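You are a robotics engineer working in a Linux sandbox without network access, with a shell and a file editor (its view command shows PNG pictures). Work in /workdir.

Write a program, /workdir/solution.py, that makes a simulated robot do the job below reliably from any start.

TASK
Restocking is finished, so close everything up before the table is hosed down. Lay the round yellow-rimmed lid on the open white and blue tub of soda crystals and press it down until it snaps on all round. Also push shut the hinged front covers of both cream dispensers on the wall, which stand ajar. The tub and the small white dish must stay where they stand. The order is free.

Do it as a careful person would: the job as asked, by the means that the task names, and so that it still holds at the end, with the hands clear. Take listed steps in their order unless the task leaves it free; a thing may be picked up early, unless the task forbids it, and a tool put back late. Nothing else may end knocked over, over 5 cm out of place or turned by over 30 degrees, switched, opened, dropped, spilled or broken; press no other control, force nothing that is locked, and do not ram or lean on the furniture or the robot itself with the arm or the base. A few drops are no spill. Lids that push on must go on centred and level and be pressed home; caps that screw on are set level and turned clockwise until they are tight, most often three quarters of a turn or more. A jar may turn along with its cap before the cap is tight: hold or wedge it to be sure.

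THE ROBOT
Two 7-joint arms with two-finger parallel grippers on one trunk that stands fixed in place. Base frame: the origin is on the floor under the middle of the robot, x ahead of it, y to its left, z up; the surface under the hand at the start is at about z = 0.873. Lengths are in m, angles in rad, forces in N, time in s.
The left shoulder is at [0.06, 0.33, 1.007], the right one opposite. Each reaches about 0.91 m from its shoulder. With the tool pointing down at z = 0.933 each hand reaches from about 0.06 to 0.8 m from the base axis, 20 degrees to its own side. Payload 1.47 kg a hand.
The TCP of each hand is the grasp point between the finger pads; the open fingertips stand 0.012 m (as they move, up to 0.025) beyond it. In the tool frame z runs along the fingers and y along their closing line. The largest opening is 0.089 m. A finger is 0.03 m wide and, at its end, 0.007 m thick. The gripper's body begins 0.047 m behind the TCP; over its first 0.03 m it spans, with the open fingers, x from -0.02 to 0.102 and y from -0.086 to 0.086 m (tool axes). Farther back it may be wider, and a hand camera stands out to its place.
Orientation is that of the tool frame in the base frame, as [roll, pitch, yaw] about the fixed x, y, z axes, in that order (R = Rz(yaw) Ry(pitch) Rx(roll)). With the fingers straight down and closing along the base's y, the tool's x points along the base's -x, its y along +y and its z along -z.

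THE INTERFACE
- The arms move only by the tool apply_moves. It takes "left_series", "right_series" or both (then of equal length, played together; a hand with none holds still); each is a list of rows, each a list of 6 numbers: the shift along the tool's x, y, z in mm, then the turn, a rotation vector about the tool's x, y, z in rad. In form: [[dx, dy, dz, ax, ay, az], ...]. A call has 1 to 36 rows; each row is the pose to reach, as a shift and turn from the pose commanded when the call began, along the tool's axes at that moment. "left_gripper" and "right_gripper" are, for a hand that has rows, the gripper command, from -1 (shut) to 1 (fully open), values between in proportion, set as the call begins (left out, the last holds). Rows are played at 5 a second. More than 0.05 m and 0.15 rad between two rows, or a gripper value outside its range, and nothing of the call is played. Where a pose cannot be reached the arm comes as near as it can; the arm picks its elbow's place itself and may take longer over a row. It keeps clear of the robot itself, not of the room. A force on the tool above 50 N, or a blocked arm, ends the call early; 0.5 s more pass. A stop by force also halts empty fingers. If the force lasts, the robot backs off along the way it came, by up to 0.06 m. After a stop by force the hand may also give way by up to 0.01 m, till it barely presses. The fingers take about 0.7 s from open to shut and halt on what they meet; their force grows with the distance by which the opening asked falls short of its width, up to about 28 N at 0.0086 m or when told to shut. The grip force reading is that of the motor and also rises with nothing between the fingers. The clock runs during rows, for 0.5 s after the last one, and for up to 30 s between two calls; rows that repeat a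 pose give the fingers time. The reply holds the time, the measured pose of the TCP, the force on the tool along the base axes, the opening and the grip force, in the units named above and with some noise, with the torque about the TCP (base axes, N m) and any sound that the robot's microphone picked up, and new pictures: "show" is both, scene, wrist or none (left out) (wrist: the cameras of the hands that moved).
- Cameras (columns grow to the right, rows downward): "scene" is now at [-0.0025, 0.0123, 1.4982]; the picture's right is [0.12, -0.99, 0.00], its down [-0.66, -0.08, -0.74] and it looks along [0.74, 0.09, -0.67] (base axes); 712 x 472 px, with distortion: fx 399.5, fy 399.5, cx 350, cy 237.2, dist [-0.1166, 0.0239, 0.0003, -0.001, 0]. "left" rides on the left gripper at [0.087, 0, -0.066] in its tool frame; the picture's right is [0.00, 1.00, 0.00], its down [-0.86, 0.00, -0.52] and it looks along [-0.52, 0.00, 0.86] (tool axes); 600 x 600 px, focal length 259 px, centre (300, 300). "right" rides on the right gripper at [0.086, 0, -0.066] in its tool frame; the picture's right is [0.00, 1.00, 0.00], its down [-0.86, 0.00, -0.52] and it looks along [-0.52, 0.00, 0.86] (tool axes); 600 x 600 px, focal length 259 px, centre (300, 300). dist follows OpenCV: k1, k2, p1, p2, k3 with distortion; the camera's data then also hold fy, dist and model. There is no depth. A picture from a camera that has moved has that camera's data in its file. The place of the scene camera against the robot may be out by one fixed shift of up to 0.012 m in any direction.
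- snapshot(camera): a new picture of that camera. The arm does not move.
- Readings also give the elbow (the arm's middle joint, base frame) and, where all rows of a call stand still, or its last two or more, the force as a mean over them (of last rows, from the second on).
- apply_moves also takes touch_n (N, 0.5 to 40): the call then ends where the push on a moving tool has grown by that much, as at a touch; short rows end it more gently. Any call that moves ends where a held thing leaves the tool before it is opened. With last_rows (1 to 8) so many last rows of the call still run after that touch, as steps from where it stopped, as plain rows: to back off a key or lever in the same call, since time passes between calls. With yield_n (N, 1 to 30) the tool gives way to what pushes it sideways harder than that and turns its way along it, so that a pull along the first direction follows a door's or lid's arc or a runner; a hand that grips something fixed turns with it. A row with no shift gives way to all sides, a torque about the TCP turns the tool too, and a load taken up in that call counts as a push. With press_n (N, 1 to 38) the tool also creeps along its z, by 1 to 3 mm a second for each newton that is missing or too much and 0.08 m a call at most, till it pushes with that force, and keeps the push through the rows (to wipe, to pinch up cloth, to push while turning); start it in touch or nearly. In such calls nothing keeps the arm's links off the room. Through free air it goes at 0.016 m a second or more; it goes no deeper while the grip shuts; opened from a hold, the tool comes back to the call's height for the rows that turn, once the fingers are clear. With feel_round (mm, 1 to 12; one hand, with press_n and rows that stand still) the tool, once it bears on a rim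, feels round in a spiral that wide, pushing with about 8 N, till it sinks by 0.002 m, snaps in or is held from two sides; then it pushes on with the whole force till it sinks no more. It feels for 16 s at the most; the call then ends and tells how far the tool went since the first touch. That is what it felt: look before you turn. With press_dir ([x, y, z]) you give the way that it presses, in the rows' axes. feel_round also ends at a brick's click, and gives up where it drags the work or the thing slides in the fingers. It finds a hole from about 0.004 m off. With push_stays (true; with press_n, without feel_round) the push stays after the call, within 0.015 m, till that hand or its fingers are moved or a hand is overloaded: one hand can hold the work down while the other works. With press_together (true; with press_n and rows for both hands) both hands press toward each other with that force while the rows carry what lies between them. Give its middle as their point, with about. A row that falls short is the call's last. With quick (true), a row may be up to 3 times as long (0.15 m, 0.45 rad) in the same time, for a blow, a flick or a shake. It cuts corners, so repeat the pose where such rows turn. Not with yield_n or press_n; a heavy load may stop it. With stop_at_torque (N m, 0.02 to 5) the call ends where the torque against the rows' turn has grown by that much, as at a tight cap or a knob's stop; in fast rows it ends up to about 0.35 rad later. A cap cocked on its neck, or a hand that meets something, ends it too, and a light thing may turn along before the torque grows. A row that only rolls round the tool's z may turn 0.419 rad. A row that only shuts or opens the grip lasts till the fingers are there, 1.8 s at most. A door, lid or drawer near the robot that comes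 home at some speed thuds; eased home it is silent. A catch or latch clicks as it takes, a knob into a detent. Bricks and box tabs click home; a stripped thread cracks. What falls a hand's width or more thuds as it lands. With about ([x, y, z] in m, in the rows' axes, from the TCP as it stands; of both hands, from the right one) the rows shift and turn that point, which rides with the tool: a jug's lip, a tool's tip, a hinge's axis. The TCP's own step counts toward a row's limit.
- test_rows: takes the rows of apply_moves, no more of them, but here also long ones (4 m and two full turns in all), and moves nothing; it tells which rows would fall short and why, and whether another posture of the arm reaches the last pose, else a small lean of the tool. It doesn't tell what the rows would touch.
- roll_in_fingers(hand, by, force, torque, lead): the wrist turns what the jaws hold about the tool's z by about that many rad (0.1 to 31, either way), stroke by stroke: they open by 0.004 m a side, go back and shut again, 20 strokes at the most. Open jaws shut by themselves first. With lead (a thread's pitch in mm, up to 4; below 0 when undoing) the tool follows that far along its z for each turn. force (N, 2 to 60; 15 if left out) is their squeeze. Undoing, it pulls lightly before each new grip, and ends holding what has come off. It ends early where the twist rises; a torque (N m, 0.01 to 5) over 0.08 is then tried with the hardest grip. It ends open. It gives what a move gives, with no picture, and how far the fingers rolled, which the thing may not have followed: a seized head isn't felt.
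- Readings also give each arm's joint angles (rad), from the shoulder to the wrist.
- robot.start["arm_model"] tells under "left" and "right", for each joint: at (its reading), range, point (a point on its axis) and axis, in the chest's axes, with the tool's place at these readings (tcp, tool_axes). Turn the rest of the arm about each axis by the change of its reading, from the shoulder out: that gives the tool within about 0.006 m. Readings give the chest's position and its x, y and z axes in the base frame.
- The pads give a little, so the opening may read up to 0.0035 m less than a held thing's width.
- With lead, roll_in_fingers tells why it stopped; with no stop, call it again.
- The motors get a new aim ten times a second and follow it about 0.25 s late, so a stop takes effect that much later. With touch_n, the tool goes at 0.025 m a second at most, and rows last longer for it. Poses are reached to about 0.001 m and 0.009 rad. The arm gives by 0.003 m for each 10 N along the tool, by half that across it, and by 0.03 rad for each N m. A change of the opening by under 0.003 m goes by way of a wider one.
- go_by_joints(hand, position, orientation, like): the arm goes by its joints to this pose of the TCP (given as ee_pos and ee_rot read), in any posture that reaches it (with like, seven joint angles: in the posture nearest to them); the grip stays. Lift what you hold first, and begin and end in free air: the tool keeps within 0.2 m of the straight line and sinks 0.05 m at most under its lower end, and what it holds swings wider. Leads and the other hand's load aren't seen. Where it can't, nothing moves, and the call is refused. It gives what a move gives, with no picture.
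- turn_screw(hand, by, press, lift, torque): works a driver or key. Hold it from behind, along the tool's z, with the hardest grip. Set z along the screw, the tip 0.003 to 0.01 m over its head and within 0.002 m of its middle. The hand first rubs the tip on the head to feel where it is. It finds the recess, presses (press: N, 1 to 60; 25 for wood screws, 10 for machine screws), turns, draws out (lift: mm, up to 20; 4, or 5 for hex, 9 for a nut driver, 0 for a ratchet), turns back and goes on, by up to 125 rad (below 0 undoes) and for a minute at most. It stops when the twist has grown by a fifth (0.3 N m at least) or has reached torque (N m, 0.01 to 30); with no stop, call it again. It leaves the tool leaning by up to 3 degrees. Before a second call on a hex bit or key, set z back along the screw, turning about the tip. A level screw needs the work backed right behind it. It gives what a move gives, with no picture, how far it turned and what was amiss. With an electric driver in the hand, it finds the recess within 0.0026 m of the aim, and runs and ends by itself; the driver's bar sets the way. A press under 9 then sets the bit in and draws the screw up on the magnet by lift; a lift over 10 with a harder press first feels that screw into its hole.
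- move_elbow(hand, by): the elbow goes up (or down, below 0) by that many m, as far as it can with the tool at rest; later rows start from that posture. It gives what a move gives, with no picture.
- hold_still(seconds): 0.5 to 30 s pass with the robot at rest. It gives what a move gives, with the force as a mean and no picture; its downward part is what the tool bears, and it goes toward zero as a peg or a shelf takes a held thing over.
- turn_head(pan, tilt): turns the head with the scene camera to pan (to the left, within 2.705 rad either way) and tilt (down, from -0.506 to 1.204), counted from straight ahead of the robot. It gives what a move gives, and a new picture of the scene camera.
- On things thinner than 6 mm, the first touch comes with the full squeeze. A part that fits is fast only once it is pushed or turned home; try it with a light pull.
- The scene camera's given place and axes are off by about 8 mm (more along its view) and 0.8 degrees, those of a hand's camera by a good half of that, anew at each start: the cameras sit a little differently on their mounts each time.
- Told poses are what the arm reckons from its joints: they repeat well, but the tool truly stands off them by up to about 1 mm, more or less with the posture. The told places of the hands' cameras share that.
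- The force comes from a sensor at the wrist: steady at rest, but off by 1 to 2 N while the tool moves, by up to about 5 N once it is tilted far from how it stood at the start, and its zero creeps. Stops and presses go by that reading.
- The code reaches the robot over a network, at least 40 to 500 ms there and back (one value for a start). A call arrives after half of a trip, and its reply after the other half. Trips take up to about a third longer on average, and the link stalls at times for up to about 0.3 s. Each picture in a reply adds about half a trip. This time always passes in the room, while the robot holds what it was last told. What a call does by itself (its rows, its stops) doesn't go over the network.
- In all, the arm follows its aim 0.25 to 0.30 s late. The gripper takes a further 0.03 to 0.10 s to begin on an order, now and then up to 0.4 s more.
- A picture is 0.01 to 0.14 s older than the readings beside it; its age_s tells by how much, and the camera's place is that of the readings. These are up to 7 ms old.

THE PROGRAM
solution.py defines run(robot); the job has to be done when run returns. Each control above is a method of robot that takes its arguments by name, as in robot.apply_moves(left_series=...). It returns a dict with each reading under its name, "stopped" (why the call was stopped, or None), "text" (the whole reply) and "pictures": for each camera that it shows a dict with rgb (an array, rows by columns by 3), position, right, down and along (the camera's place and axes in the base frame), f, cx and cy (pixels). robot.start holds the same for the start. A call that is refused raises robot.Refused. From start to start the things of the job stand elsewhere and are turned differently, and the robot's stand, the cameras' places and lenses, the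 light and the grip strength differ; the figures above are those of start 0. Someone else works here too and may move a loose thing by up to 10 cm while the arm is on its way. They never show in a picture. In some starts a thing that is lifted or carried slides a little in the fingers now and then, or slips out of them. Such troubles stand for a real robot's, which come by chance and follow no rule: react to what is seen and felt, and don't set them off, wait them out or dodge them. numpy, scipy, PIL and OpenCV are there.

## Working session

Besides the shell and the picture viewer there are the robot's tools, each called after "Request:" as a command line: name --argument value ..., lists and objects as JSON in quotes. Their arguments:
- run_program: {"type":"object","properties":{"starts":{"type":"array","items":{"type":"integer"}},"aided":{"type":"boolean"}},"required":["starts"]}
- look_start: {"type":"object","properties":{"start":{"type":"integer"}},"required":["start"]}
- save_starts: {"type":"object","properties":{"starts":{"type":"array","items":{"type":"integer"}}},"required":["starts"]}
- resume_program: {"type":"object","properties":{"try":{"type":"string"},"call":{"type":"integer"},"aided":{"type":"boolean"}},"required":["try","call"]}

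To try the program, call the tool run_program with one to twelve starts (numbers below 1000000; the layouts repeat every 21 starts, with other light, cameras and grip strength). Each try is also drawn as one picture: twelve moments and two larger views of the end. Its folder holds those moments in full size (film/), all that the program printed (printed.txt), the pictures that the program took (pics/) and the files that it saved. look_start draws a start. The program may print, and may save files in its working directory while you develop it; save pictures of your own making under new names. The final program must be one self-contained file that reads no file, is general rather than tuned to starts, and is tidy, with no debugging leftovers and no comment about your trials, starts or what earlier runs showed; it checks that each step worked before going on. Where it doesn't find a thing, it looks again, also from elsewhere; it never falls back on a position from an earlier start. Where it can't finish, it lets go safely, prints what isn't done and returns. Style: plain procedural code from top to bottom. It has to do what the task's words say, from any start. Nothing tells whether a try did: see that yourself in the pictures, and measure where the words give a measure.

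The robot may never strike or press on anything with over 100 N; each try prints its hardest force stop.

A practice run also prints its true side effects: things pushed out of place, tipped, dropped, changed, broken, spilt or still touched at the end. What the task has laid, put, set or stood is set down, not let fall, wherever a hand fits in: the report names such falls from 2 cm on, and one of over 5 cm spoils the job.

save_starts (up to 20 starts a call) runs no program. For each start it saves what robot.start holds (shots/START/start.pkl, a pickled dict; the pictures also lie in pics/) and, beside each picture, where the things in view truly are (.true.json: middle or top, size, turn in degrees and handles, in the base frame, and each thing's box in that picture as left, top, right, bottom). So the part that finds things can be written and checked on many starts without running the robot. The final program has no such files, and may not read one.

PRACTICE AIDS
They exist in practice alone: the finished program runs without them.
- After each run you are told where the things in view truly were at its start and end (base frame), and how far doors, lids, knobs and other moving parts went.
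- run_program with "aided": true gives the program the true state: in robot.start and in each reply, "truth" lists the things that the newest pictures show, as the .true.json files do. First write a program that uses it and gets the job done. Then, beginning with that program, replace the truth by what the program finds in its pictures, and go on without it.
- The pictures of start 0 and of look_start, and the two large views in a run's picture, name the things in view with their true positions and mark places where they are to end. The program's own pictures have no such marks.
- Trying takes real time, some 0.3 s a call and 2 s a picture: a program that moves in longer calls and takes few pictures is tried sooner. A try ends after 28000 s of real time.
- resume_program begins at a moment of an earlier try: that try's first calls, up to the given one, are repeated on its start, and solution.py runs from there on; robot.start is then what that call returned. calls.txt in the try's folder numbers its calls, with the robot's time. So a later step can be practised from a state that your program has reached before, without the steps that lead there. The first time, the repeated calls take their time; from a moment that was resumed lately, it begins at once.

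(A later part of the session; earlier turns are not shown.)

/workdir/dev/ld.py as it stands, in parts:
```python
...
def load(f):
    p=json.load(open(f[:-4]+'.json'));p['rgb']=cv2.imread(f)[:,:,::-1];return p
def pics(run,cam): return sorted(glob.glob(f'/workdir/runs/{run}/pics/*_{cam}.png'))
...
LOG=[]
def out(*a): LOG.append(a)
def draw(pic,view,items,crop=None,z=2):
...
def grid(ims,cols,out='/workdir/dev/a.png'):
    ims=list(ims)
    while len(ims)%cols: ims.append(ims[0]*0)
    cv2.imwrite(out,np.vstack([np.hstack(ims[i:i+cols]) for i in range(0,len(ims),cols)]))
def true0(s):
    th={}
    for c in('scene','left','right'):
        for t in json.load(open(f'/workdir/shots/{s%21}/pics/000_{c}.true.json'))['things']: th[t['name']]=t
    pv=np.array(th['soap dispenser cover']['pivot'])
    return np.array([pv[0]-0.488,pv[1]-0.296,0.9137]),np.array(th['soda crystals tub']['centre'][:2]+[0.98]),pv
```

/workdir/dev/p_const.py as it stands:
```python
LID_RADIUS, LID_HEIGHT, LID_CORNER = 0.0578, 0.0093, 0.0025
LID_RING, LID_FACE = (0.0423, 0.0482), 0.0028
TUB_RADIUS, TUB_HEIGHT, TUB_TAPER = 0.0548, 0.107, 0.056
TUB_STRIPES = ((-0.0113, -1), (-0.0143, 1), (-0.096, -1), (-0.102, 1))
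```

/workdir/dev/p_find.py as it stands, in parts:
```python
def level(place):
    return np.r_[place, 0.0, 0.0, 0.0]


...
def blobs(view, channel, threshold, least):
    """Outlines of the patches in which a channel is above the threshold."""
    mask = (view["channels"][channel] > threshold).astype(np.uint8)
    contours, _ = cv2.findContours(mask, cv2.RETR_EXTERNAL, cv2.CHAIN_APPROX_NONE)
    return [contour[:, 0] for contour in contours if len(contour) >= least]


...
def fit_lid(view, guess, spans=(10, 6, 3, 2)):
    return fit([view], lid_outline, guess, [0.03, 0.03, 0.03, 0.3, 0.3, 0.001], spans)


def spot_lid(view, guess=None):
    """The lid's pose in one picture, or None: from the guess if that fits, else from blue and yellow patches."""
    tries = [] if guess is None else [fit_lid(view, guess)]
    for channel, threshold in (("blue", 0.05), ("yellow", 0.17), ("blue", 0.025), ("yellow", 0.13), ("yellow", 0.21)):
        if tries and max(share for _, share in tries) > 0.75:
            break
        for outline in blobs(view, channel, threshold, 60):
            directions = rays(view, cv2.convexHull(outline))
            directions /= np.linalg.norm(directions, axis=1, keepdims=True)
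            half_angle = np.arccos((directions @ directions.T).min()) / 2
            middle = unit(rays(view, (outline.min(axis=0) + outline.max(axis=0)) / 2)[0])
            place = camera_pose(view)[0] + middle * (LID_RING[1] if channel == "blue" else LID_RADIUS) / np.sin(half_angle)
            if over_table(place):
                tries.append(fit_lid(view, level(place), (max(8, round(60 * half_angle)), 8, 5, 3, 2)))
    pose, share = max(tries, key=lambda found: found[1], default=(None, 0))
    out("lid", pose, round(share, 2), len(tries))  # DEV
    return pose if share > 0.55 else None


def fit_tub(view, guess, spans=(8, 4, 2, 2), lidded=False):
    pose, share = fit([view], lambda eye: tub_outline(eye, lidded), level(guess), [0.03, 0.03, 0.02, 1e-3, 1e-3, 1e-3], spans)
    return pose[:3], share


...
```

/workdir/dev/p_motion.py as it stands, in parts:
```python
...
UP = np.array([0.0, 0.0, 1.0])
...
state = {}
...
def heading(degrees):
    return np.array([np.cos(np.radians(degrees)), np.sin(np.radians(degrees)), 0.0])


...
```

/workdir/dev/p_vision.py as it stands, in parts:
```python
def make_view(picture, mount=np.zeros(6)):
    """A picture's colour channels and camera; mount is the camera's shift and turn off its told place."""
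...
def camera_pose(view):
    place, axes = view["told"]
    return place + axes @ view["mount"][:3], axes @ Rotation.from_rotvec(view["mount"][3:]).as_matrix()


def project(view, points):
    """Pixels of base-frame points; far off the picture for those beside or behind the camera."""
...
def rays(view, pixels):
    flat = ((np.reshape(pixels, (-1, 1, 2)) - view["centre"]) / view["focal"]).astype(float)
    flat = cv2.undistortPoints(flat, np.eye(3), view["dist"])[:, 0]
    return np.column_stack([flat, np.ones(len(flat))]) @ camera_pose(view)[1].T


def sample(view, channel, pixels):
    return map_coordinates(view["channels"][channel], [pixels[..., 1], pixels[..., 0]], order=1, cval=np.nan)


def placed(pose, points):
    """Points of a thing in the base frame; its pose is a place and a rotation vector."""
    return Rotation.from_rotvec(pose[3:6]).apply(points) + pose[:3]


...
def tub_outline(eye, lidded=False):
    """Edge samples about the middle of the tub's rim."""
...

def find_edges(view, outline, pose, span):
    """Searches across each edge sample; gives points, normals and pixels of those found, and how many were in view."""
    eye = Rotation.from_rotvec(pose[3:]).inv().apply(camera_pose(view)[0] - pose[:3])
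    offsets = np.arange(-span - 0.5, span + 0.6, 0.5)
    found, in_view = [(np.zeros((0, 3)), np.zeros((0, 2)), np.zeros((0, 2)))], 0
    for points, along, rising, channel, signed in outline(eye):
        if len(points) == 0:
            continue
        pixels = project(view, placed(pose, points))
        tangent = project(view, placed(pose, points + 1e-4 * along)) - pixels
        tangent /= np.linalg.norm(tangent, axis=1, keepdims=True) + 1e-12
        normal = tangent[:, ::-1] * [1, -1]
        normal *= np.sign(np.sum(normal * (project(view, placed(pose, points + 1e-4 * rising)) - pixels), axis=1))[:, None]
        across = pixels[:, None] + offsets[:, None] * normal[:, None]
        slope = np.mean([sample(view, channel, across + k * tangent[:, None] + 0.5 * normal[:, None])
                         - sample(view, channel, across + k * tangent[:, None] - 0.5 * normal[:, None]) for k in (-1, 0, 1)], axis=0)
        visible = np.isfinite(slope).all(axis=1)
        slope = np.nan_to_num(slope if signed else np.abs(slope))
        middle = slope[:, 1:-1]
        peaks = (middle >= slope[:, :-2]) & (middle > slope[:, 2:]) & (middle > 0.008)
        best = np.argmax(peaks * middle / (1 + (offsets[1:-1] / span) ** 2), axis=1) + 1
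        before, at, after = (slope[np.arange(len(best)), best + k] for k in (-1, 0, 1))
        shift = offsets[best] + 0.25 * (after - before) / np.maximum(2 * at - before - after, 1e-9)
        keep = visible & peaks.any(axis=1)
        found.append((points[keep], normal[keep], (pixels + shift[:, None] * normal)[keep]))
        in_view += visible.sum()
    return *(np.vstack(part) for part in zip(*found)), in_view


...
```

View /workdir/dev/a.png

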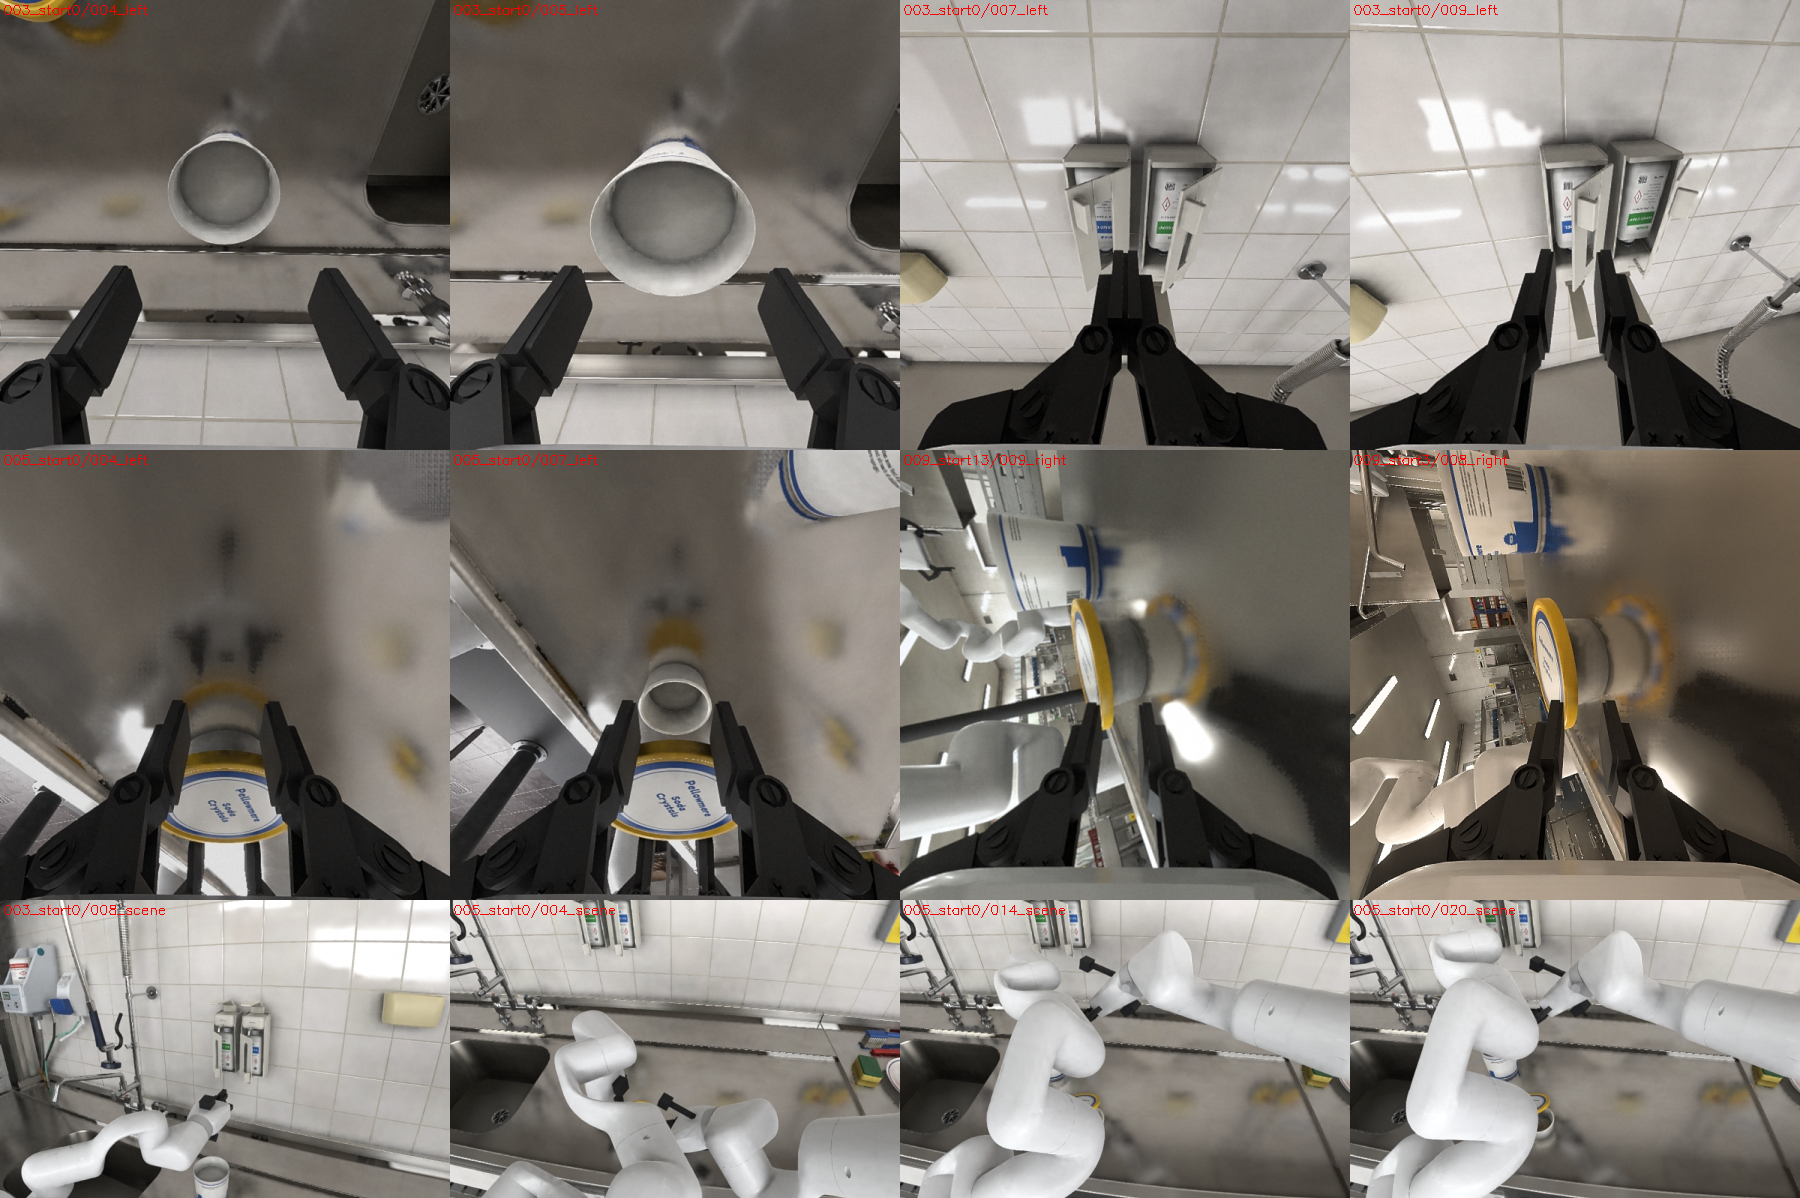

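```bash
cd /workdir && python - <<'EOF'
s=open('/workdir/dev/p_vision.py').read()
a=s.index("def find_edges")
s=s[:a]+'''def line(start, end, count, rising, channel, signed):
    points = np.linspace(start, end, count)
    return points, np.tile(points[-1] - points[0], (count, 1)), np.tile(rising, (count, 1)), channel, signed


def label_outline(colour):
    """Edge samples about the middle of a bottle's coloured band."""
    return [line([0, -0.004, side * BAND_HEIGHT / 2], [0, 0.004, side * BAND_HEIGHT / 2], 5, -side * UP, colour, True)
            for side in (1, -1)]


def cover_outline(eye=None):
    """Edge samples about the middle of a cover's hinge: level and upright edges of the cover and of its window."""
    edges = []
    for near, far, low, high in (COVER, WINDOW):
        for z in (low, high):
            edges.append(line([-COVER_FACE, -near - 0.003, z], [-COVER_FACE, -far + 0.003, z], 12, UP, "light", False))
        for y in (near, far):
            edges.append(line([-COVER_FACE, -y, low + 0.005], [-COVER_FACE, -y, high - 0.005], 14, heading(90), "light", False))
    return edges


def find_edges(view, edges, pose, span):
    """Searches across each edge sample; gives points, normals and pixels of those found, and how many were due."""
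    offsets = np.arange(-span - 0.5, span + 0.6, 0.5)
    found, due = [(np.zeros((0, 3)), np.zeros((0, 2)), np.zeros((0, 2)))], 0
    for points, along, rising, channel, signed in edges:
        if len(points) == 0:
            continue
        pixels = project(view, placed(pose, points))
        tangent = project(view, placed(pose, points + 1e-4 * along)) - pixels
        tangent /= np.linalg.norm(tangent, axis=1, keepdims=True) + 1e-12
        normal = tangent[:, ::-1] * [1, -1]
        normal *= np.sign(np.sum(normal * (project(view, placed(pose, points + 1e-4 * rising)) - pixels), axis=1))[:, None]
        across = pixels[:, None] + offsets[:, None] * normal[:, None]
        slope = np.mean([sample(view, channel, across + k * tangent[:, None] + 0.5 * normal[:, None])
                         - sample(view, channel, across + k * tangent[:, None] - 0.5 * normal[:, None]) for k in (-1, 0, 1)], axis=0)
        visible = np.isfinite(slope).all(axis=1)
        slope = np.nan_to_num(slope if signed else np.abs(slope))
        middle = slope[:, 1:-1]
        peaks = (middle >= slope[:, :-2]) & (middle > slope[:, 2:]) & (middle > 0.008)
        best = np.argmax(peaks * middle / (1 + (offsets[1:-1] / span) ** 2), axis=1) + 1
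        before, at, after = (slope[np.arange(len(best)), best + k] for k in (-1, 0, 1))
        shift = offsets[best] + 0.25 * (after - before) / np.maximum(2 * at - before - after, 1e-9)
        keep = visible & peaks.any(axis=1)
        found.append((points[keep], normal[keep], (pixels + shift[:, None] * normal)[keep]))
        due += max(visible.sum(), 0.8 * len(points))
    return *(np.vstack(part) for part in zip(*found)), due


def fit(view, outline, guess, spread, spans):
    """Fits a thing's pose to its edges in ever narrower searches; gives the pose and the share of the edges matched."""
    def misses(pose):
        return np.sum(normals * (project(view, placed(pose, points)) - pixels), axis=1)

    def residuals(pose):
        miss, soft = misses(pose), 0.2 * span + 0.2
        return np.r_[np.sign(miss) * soft * np.sqrt(np.log1p((miss / soft) ** 2)), (pose - guess) / spread]

    pose = guess
    for span in spans:
        eye = Rotation.from_rotvec(pose[3:]).inv().apply(camera_pose(view)[0] - pose[:3])
        points, normals, pixels, due = find_edges(view, outline(eye), pose, span)
        if len(points) < 4:
            return pose, 0.0
        pose = least_squares(residuals, pose, x_scale=spread, max_nfev=12).x
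    return pose, np.sum(np.abs(misses(pose)) < 0.8) / due
'''
open('/workdir/dev/p_vision.py','w').write(s)
s=open('/workdir/dev/p_find.py').read()
s=s.replace("fit([view], lid_outline, guess, [0.03, 0.03, 0.03, 0.3, 0.3, 0.001], spans)","fit(view, lid_outline, guess, [0.015, 0.015, 0.015, 0.15, 0.15, 0.001], spans)")
s=s.replace("fit([view], lambda eye: tub_outline(eye, lidded), level(guess), [0.03, 0.03, 0.02, 1e-3, 1e-3, 1e-3], spans)","fit(view, lambda eye: tub_outline(eye, lidded), level(guess), [0.015] * 3 + [0.0005] * 3, spans)")
s=s.replace("share > 0.55 else","share > 0.65 else")
s+='''

def spot_bands(view, colour):
    """Places of the label bands of that colour in an upright picture, as far off as their height tells."""
    eye, places = camera_pose(view)[0], []
    for outline in blobs(view, colour, 0.035, 14):
        (left, top), (right, bottom) = outline.min(axis=0), outline.max(axis=0)
        sights = rays(view, [[(left + right) / 2, top], [(left + right) / 2, bottom + 0.1]])
        sights /= np.maximum(sights[:, :1], 0.01)
        place = eye + sights.mean(axis=0) * BAND_HEIGHT / (sights[0, 2] - sights[1, 2])
        if 0.4 < place[0] < 1.4 and 0.15 < place[2] - state["table"] < 0.7:
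            pose, share = fit(view, lambda _: label_outline(colour), level(place), [0.2] * 3 + [0.0005] * 3, (3, 2))
            if share > 0.6:
                places.append(pose[:3])
    return places
'''
open('/workdir/dev/p_find.py','w').write(s)
EOF
cat >> dev/p_const.py <<'EOF'
COVER, WINDOW, COVER_FACE = (0.0, 0.086, -0.082, 0.083), (0.030, 0.056, -0.052, 0.058), 0.002
BAND_HEIGHT = 0.024
EOF
cat > dev/t9.py <<'EOF'
exec(open('dev/ld.py').read())
F=[(s,f'shots/{s}/pics/000_scene.png') for s in [0]+list(range(2,21,2))]
for s,c in((0,'left'),(20,'right')):F+=[(s,f) for f in pics(f'008_start{s}','scene')[1:2]+pics(f'008_start{s}',c)[1:]]
ims=[]
for s,f in F:
    p=load(f);v=make_view(p);pv=true0(s)[2]
    print(f[-26:],*[[((b-pv+[0,dy,0])*1000).round().astype(int).tolist() for b in spot_bands(v,c)] for c,dy in(('green',0),('blue',.11))])
    if '008' in f and f[-14:-10] .strip('/_') in('010','032') or f.endswith(('010_left.png','032_left.png')):
        a=np.radians(45 if '010' in f else 0)
        ims.append(draw(p,v,[(cover_outline,np.r_[pv-[0,dy,0],0,0,-a]) for dy in(0,.11)],800,4))
grid(ims[:4],2)
EOF
python dev/t9.py
```

```text
shots/0/pics/000_scene.png [[-20, -68, 37]] []
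shots/2/pics/000_scene.png [] []
shots/4/pics/000_scene.png [] []
shots/6/pics/000_scene.png [[20, -59, 22]] []
shots/8/pics/000_scene.png [[13, -56, 29]] []
hots/10/pics/000_scene.png [[28, -44, 35]] [[-279, -12, 121]]
hots/12/pics/000_scene.png [] []
hots/14/pics/000_scene.png [[30, -32, 30]] [[-300, 21, 117]]
hots/16/pics/000_scene.png [[-25, -9, 25]] []
hots/18/pics/000_scene.png [[-12, -31, 25]] [[-308, 21, 112]]
hots/20/pics/000_scene.png [[10, -40, 29]] [[-332, -1, 112]]
_start0/pics/004_scene.png [] []
8_start0/pics/006_left.png [[4, -58, 29]] [[-3, -37, 29]]
8_start0/pics/010_left.png [[3, -51, 30]] [[-1, -35, 31]]
8_start0/pics/021_left.png [[4, -48, 33]] [[2, -48, 33]]
8_start0/pics/031_left.png [[5, -40, 33]] [[4, -47, 33], [683, -17, -65]]
8_start0/pics/032_left.png [[3, -47, 30]] [[-1, -44, 30]]
start20/pics/005_scene.png [[27, -39, 25]] [[211, 622, -213], [-91, -21, 58]]
start20/pics/008_right.png [[8, -53, 25]] [[8, -27, 25], [201, -175, 92], [-94, -95, 96]]
start20/pics/010_right.png [[9, -46, 25]] [[10, -28, 25], [167, -164, 90], [36, -118, 107]]
start20/pics/021_right.png [[8, -43, 27]] [[-28, 19, 107]]
start20/pics/031_right.png [[7, -38, 27]] [[12, -44, 26]]
start20/pics/032_right.png [[8, -39, 25]] [[15, -38, 25], [-13, -84, 102]]
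```

View /workdir/dev/a.png

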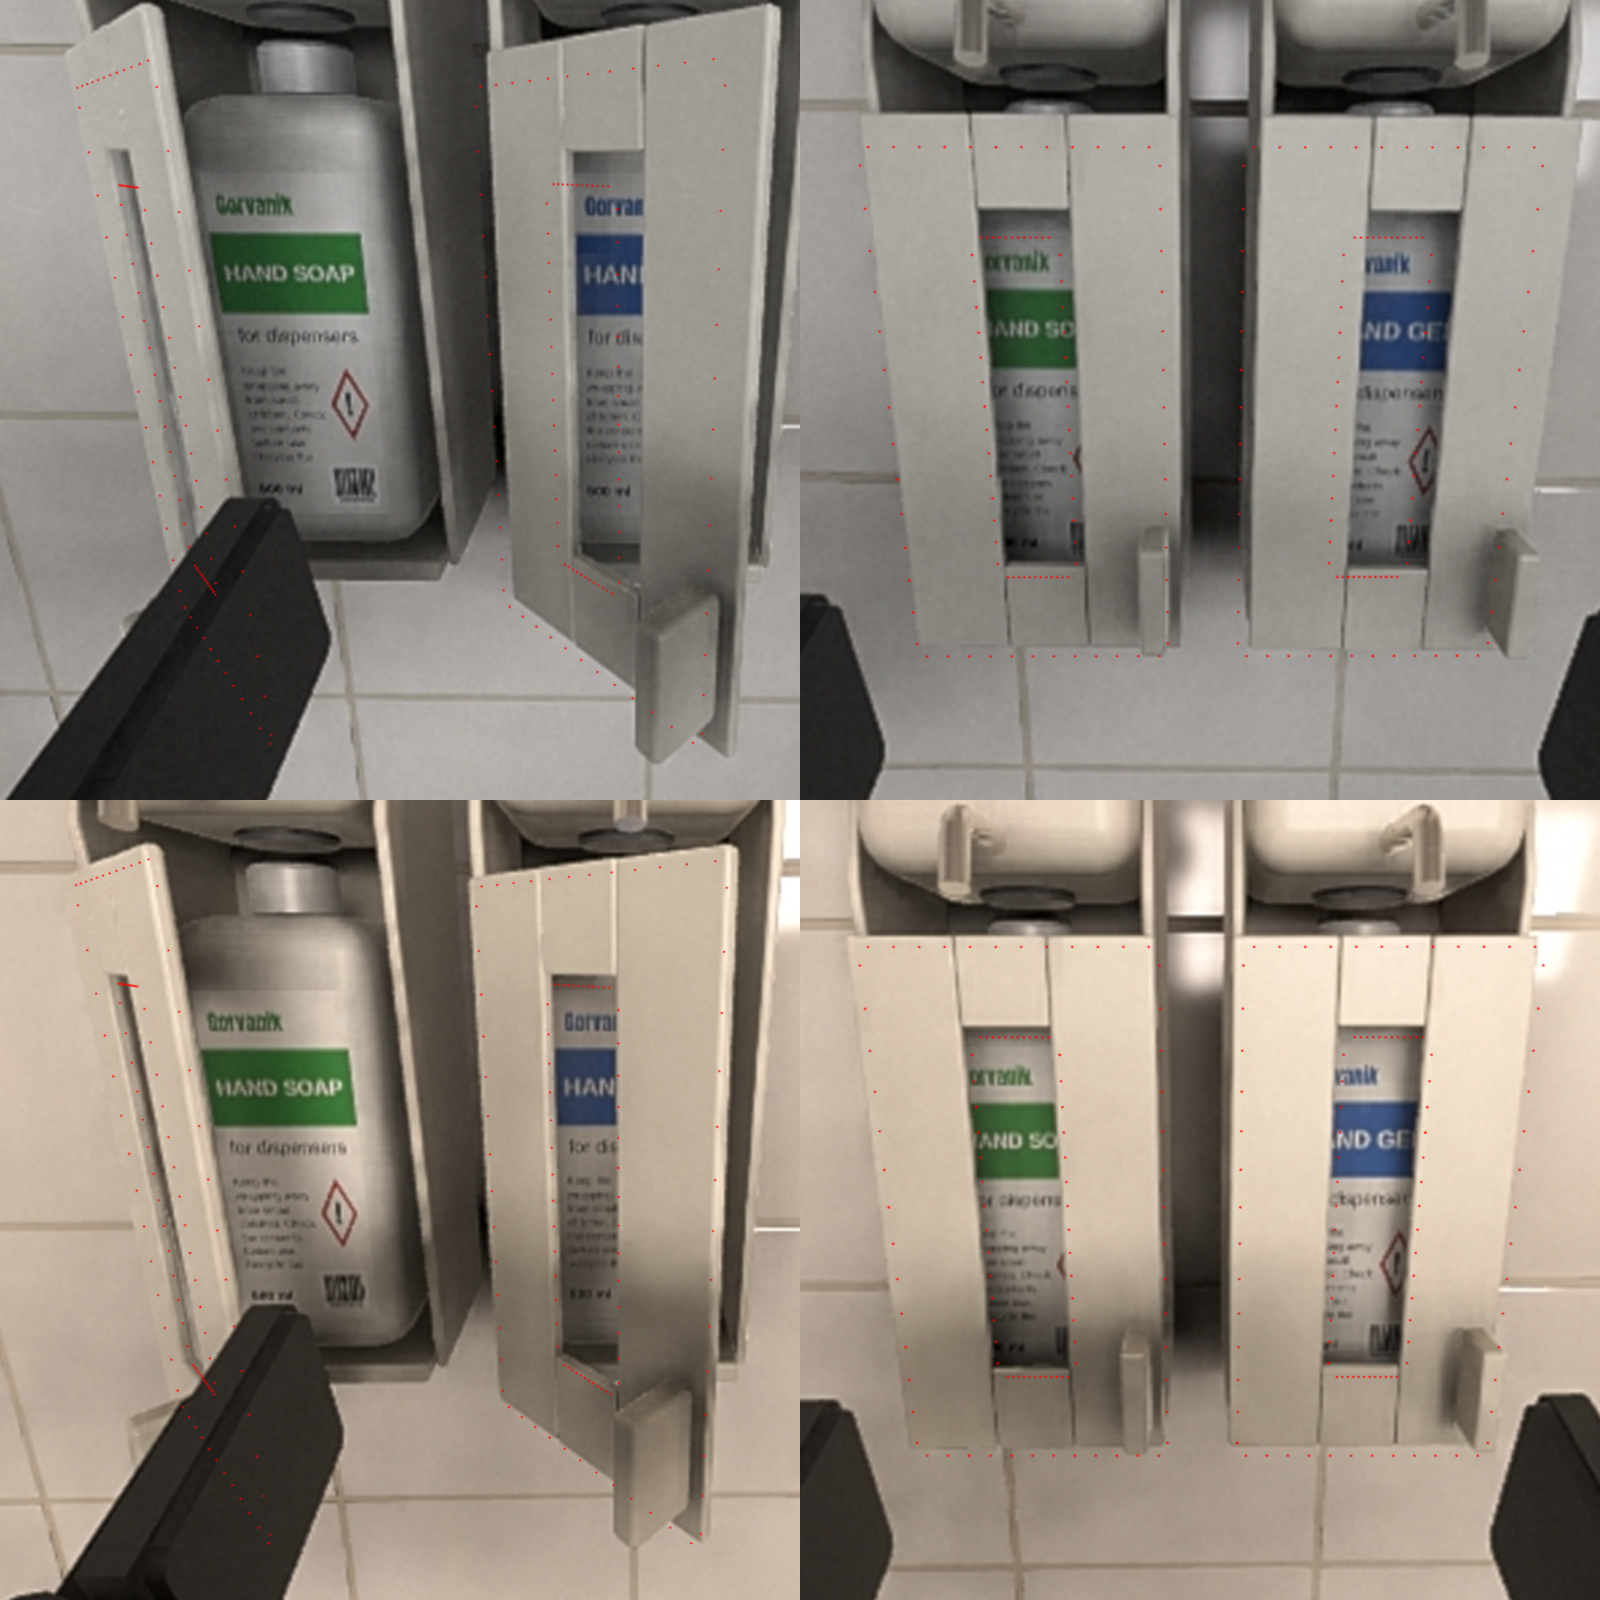

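```bash
cd /workdir && python - <<'EOF'
s=open('/workdir/dev/p_find.py').read()
a=s.index("def spot_bands")
s=s[:a]+'''def band_sights(view, colour):
    """For each patch of that colour in an upright picture, the sight lines to its top and bottom, scaled to 1 m ahead."""
    sights = []
    for outline in blobs(view, colour, 0.04, 8):
        (left, top), (right, bottom) = outline.min(axis=0), outline.max(axis=0)
        lines = rays(view, [[(left + right) / 2, top - 0.1], [(left + right) / 2, bottom + 0.1]])
        if lines[:, 0].min() > 0.3:
            sights.append(lines / lines[:, :1])
    return sights


def spot_dispensers(view):
    """Rough places of the green and the blue label band, which hang side by side at one height, or None."""
    eye, pairs = camera_pose(view)[0], []
    for green in band_sights(view, "green"):
        for blue in band_sights(view, "blue"):
            ahead = DISPENSER_PITCH / max(abs(green[1, 1] - blue[1, 1]), 1e-6)
            heights = ahead * np.array([green[0, 2] - green[1, 2], blue[0, 2] - blue[1, 2]]) / BAND_HEIGHT
            step = ahead * abs(green[1, 2] - blue[1, 2])
            places = [eye + ahead * sights.mean(axis=0) for sights in (green, blue)]
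            if (step < 0.012 and 0.5 < heights.min() and heights.max() < 2.2
                    and 0.6 < places[0][0] < 1.2 and 0.2 < places[0][2] - state["table"] < 0.6):
                pairs.append((step, dict(zip(("green", "blue"), places))))
    out("pairs", pairs)  # DEV
    return min(pairs, key=lambda pair: pair[0])[1] if pairs else None


def spot_band(view, colour, guess):
    """The place of a label band from near by, as far off as its height tells, or None."""
    places = []
    for sights in band_sights(view, colour):
        place = camera_pose(view)[0] + sights.mean(axis=0) * BAND_HEIGHT / (sights[0, 2] - sights[1, 2])
        if np.linalg.norm(place - guess) < 0.3:
            pose, share = fit(view, lambda _: label_outline(colour), level(place), [0.1] * 3 + [0.0005] * 3, (4, 2))
            if share > 0.6 and np.linalg.norm(pose[:3] - guess) < 0.2 and abs(pose[2] - guess[2]) < 0.06:
                places.append(pose[:3])
    out("band", colour, places)  # DEV
    return min(places, key=lambda place: np.linalg.norm(place - guess), default=None)


def spot_cover(view, guess, leeway):
    """A cover's hinge and how many degrees it stands open, or None; the hinge lies within the leeway of the guess."""
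    light = cv2.GaussianBlur(view["channels"]["light"], (0, 0), 0.8)
    view["channels"]["level edge"], view["channels"]["upright edge"] = np.minimum(np.abs(np.gradient(light)), 0.015)
    steps = [np.arange(-way, way + 1e-9, step) for way, step in zip(leeway, (0.003, 0.0015, 0.002))]
    hinges = guess + np.stack(np.meshgrid(*steps), axis=-1).reshape(-1, 3)
    tries = []
    for angle in np.radians(np.arange(0, 76, 5)):
        turn = np.array([0, 0, 0, 0, 0, -angle])
        score = sum(np.nan_to_num(sample(view, "upright edge" if along[0, 2] else "level edge",
                                         project(view, hinges[:, None] + placed(turn, points)))).sum(axis=1)
                    for points, along, *_ in cover_outline())
        tries.append((score.max(), level(hinges[np.argmax(score)]) + turn))
    fits = [fit(view, cover_outline, pose, [0.003] * 3 + [0.003, 0.003, 0.05], (3, 2, 2))
            for _, pose in sorted(tries, key=lambda found: -found[0])[:4]]
    pose, share = max(fits, key=lambda found: found[1])
    out("cover", pose[:3], round(-np.degrees(pose[5]), 1), round(share, 2), [(round(-np.degrees(p[5])), round(float(q), 2)) for p, q in fits])  # DEV
    return (pose[:3], -np.degrees(pose[5])) if share > 0.55 else None
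'''
open('/workdir/dev/p_find.py','w').write(s)
EOF
sed -i 's/^BAND_HEIGHT = 0.024/BAND_HEIGHT, DISPENSER_PITCH = 0.024, 0.11\nBAND_TO_HINGE = np.array([-0.005, 0.044, -0.028])/' dev/p_const.py
cat > dev/t9.py <<'EOF'
exec(open('dev/ld.py').read())
import time
F=[(s,f'shots/{s}/pics/000_scene.png') for s in [0]+list(range(2,21))]+[(s,pics(f'008_start{s}','scene')[1]) for s in(0,20)]
for s,f in F:
    v=make_view(load(f));pv=true0(s)[2];d=spot_dispensers(v)
    print(s,round(pv[1],2),len(LOG[-1][1]),d and [((d[c]+BAND_TO_HINGE-pv+[0,dy,0])*1000).round().astype(int).tolist() for c,dy in(('green',0),('blue',.11))],end=' | ' if s%2 else '\n')
ims=[]
for s,c in((0,'left'),(20,'right')):
  for f in pics(f'008_start{s}',c)[1:]:
    p=load(f);v=make_view(p);pv=true0(s)[2];it=[]
    for col,dy in(('green',0),('blue',.11)):
        h=pv-[0,dy,0];b=spot_band(v,col,h-BAND_TO_HINGE)
        if b is None: print(f[-14:],col,None);continue
        t=time.time();r=spot_cover(v,b+BAND_TO_HINGE,(.012,.03,.002));L=LOG[-1]
        print(f[-14:],col,((L[1]-h)*1000).round(),*L[2:],round(time.time()-t,1));it.append((cover_outline,np.r_[L[1],0,0,-np.radians(L[2])]))
    ims.append(draw(p,v,it,400,3))
grid(ims,5)
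EOF
python dev/t9.py
```

```text
0 0.45 1 [[-60, -34, 18], [-60, -34, 22]]
2 0.5 1 [[-34, -15, 5], [-34, -13, 7]]
3 0.5 1 [[-22, -39, 28], [-22, -37, 29]] | 4 0.45 1 [[-44, -19, 21], [-44, -18, 24]]
5 -0.05 1 [[-44, 10, 36], [-44, 9, 40]] | 6 0.45 1 [[-10, -21, 1], [-10, -20, 1]]
7 0.45 1 [[-56, -18, 19], [-56, -17, 21]] | 8 0.45 1 [[-34, -14, 12], [-34, -14, 15]]
9 0.05 1 [[-54, 12, 21], [-54, 13, 23]] | 10 0.05 1 [[-36, 0, 22], [-36, 0, 27]]
11 -0.05 1 [[-38, 14, 21], [-38, 15, 25]] | 12 0.45 1 [[-48, -31, 17], [-48, -30, 16]]
13 -0.05 1 [[-37, 18, 15], [-37, 18, 18]] | 14 -0.05 1 [[-26, 13, 14], [-26, 13, 20]]
15 0.45 1 [[-53, -25, -6], [-53, -25, -2]] | 16 -0.05 1 [[-41, 34, 2], [-41, 34, 5]]
17 0.45 1 [[-28, -9, 25], [-28, -8, 25]] | 18 -0.05 1 [[-53, 15, 7], [-53, 15, 10]]
19 0.45 1 [[-54, -28, 25], [-54, -27, 25]] | 20 -0.0 1 [[-34, 5, 11], [-34, 6, 12]]
0 0.45 1 [[-54, -38, 13], [-54, -37, 12]]
20 -0.0 1 [[-31, 8, 12], [-31, 8, 12]]
s/006_left.png green [  7. -41.  -1.] 69.2 0.94 [(69, 0.94), (66, 0.73), (74, 0.55), (59, 0.42)] 0.3
s/006_left.png blue [-4. -9.  5.] 47.1 0.74 [(44, 0.69), (47, 0.74), (43, 0.69), (37, 0.66)] 0.3
s/010_left.png green [ 10. -22.   3.] 58.8 0.72 [(59, 0.72), (56, 0.58), (-2, 0.59), (2, 0.59)] 0.3
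s/010_left.png blue [-8. -8.  6.] 47.8 0.62 [(44, 0.62), (48, 0.62), (38, 0.56), (74, 0.44)] 0.3
s/021_left.png green [-5. -5.  9.] -1.8 0.83 [(-2, 0.83), (5, 0.56), (6, 0.54), (13, 0.62)] 0.3
s/021_left.png blue [-8. -7.  9.] 44.2 0.77 [(44, 0.77), (34, 0.53), (12, 0.58), (6, 0.6)] 0.3
s/031_left.png green [ 3. -1.  6.] 2.5 0.67 [(-2, 0.66), (55, 0.55), (3, 0.67), (6, 0.39)] 0.3
s/031_left.png blue [-3. -5.  9.] 4.4 0.69 [(6, 0.64), (0, 0.67), (4, 0.69), (9, 0.63)] 0.3
s/032_left.png green [-9. -5.  6.] -0.3 0.88 [(0, 0.88), (4, 0.58), (2, 0.78), (10, 0.55)] 0.4
s/032_left.png blue [-8. -4.  5.] 2.4 0.83 [(5, 0.67), (2, 0.83), (8, 0.65), (9, 0.7)] 0.3
/008_right.png green [11. 10. -2.] 43.1 0.67 [(64, 0.63), (64, 0.64), (71, 0.63), (43, 0.67)] 0.3
/008_right.png blue [-1.  6.  3.] 37.1 0.77 [(43, 0.7), (41, 0.59), (46, 0.76), (37, 0.77)] 0.4
/010_right.png green [ 15. -16.  -1.] 58.6 0.75 [(54, 0.63), (59, 0.75), (51, 0.55), (64, 0.49)] 0.3
/010_right.png blue [ 6.  6. -2.] 37.5 0.76 [(43, 0.67), (40, 0.65), (38, 0.76), (47, 0.63)] 0.3
/021_right.png green [-1.  1.  2.] -2.4 0.63 [(-2, 0.63), (9, 0.49), (4, 0.62), (13, 0.49)] 0.3
/021_right.png blue [ 3. -2. -1.] 44.2 0.74 [(42, 0.54), (24, 0.57), (44, 0.74), (22, 0.51)] 0.3
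/031_right.png green [4. 3. 2.] 4.0 0.7 [(-1, 0.63), (50, 0.67), (4, 0.69), (4, 0.7)] 0.3
/031_right.png blue [10. 30. -3.] 61.1 0.74 [(2, 0.69), (-2, 0.65), (3, 0.67), (61, 0.74)] 0.3
/032_right.png green [ 10. -26.  -3.] 72.5 0.82 [(-3, 0.73), (0, 0.61), (9, 0.46), (73, 0.82)] 0.3
/032_right.png blue [9. 1. 1.] 4.6 0.73 [(2, 0.68), (5, 0.73), (7, 0.72), (11, 0.67)] 0.3
```

View /workdir/dev/a.png

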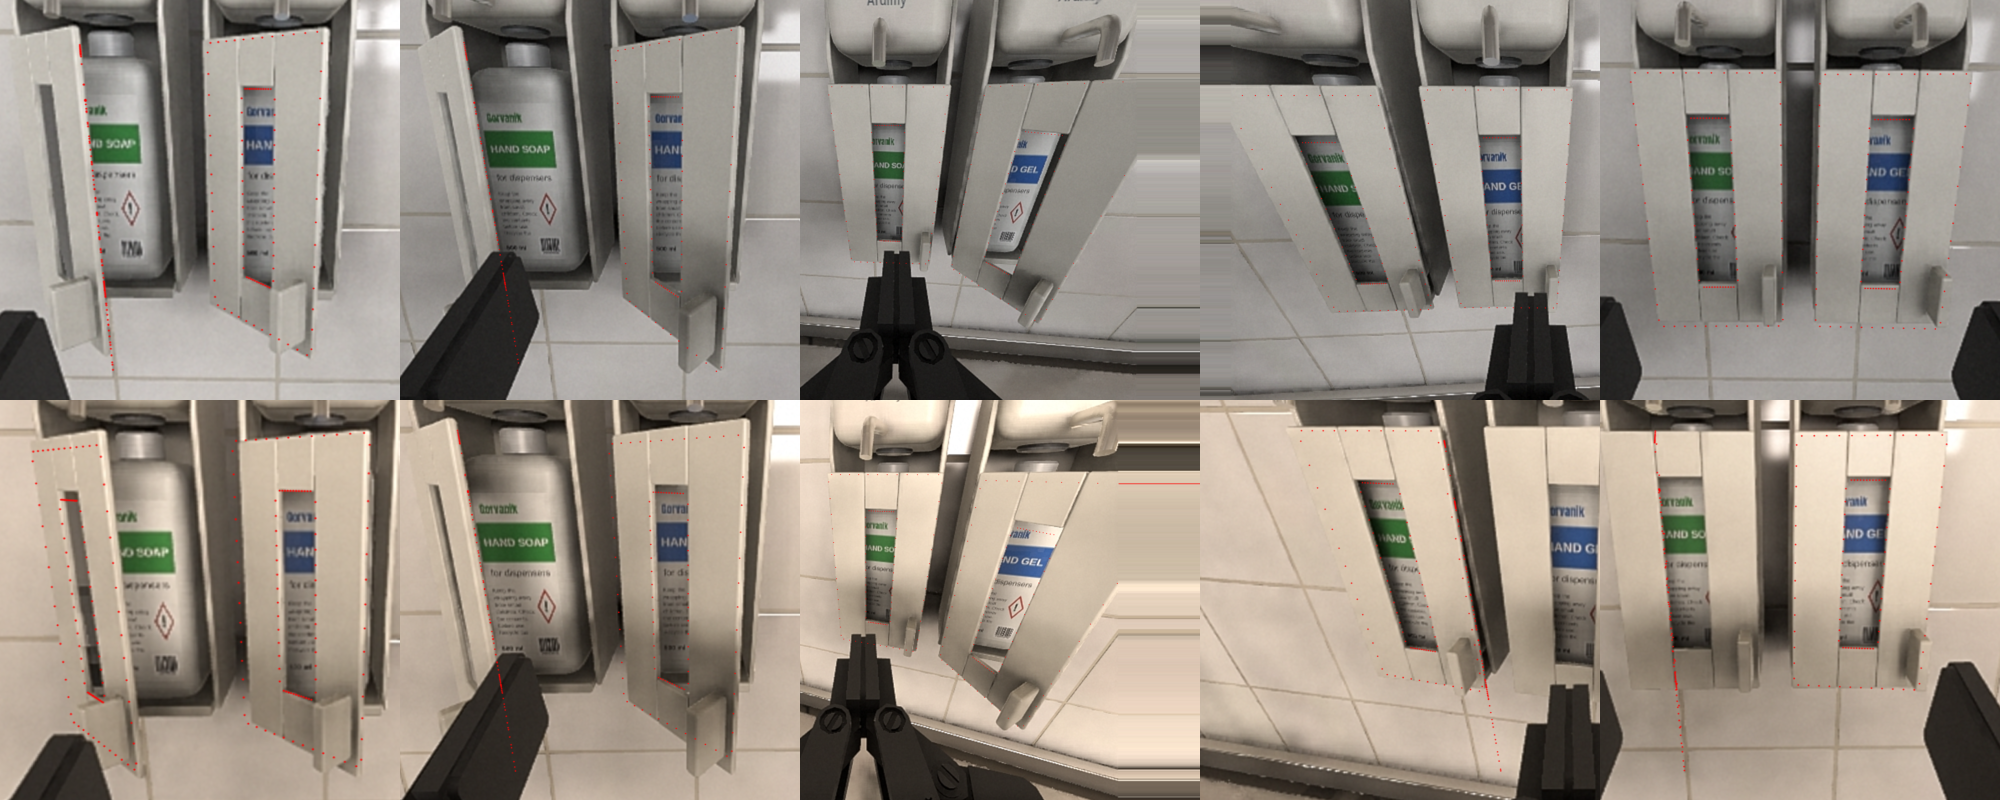

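```bash
cd /workdir && cat > dev/ba2.py <<'EOF'
exec(open('dev/ld.py').read())
names=['c0','c1','c2','c3','w0','w1','w2','w3','face']
x=np.r_[0,.087,-.082,.083,.030,.056,-.052,.058,.002, np.zeros(12)]
obs=[]
for i,(s,c) in enumerate(((0,'left'),(20,'right'))):
    P=[load(f) for f in pics(f'008_start{s}',c)];pv=true0(s)[2]
    for k,dy,a in((1,.11,45),(2,.11,45),(3,0,0),(4,.11,0),(5,0,0),(5,.11,0)): obs.append([i,make_view(P[k]),np.r_[pv-[0,dy,0],0,0,-np.radians(a)],P[k]])
    # initial mount from the shut view
    v=obs[-1][1];g=np.r_[pv-[0,.11,0]+([-.008,-.004,.006] if i==0 else [.003,0,.002]),0,0,0]
    p,q=fit(v,cover_outline,g,[.003]*3+[1e-4]*3,(4,3,2));print(p[:3]-obs[-1][2][:3],q)
    x[9+6*i:12+6*i]=-v['told'][1].T@(p[:3]-obs[-1][2][:3])
def setup(x):
    global COVER,WINDOW,COVER_FACE
    COVER,WINDOW,COVER_FACE=x[:4],x[4:8],x[8]
    for o in obs:o[1]['mount']=x[9+6*o[0]:15+6*o[0]]
    return np.vstack([e[0] for e in cover_outline()])
x0=x.copy();x0[9:]=0;pr=np.r_[[.003]*9,[.004]*3,[.006]*3,[.004]*3,[.006]*3]
for span in(6,5,4,3,2,2):
    A=setup(x);E=[]
    for o in obs:
        pts,nr,px,_=find_edges(o[1],cover_outline(),o[2],span);E.append((np.argmin(np.linalg.norm(pts[:,None]-A,axis=2),1),nr,px))
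    def miss(x):
        A=setup(x);return [np.sum(nr*(project(o[1],placed(o[2],A[i]))-px),1) for o,(i,nr,px) in zip(obs,E)]
    def res(x):
        m=np.concatenate(miss(x));s=.2*span+.1;return np.r_[np.sign(m)*s*np.sqrt(np.log1p((m/s)**2)),2*(x-x0)/pr]
    x=least_squares(res,x,x_scale=pr).x
print(dict(zip(names,(x*1000).round(1).tolist())),(x[9:]*1000).round(1))
print([round(float(np.sum(np.abs(m)<.8)/104),2) for m in miss(x)])
for o in obs:
    for col,dy in(('green',0),('blue',.11)):
        if abs(o[2][1]+dy-true0((0,20)[o[0]])[2][1])<.01:print(col,((o[2][:3]-spot_band(o[1],col,o[2][:3]-BAND_TO_HINGE))*1000).round(1),end='; ')
grid([draw(o[3],o[1],[(cover_outline,o[2])],600,4) for o in obs[1:4]+obs[7:10]],3)
EOF
python dev/ba2.py
```

```text
[-0.0091 -0.0044  0.0076] 0.7788461538461539
[0.0011 0.0023 0.0032] 0.8942307692307693
{'c0': 0.1, 'c1': 87.7, 'c2': -80.8, 'c3': 84.7, 'w0': 30.9, 'w1': 57.2, 'w2': -50.3, 'w3': 59.8, 'face': 0.1} [-2.7  3.3 11.   0.7 -4.5 -6.7  2.3  1.2  1.4 -0.1  3.6  3.4]
[0.64, 0.65, 0.9, 0.95, 0.9, 0.94, 0.64, 0.58, 0.67, 0.77, 0.96, 0.97]
blue [ -7.1  32.6 -23.3]; blue [ -9.   31.9 -24.4]; green [-11.4  43.6 -24.3]; blue [-11.8  43.8 -24.2]; green [-12.   42.1 -23.8]; blue [ -8.6  40.2 -24.3]; blue [ -8.4  31.5 -24. ]; blue [-10.8  31.4 -23.6]; green [ -9.9  45.6 -25.2]; blue [-13.   46.7 -24. ]; green [ -9.2  42.1 -24.1]; blue [-15.1  41.3 -23.3]; 
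```

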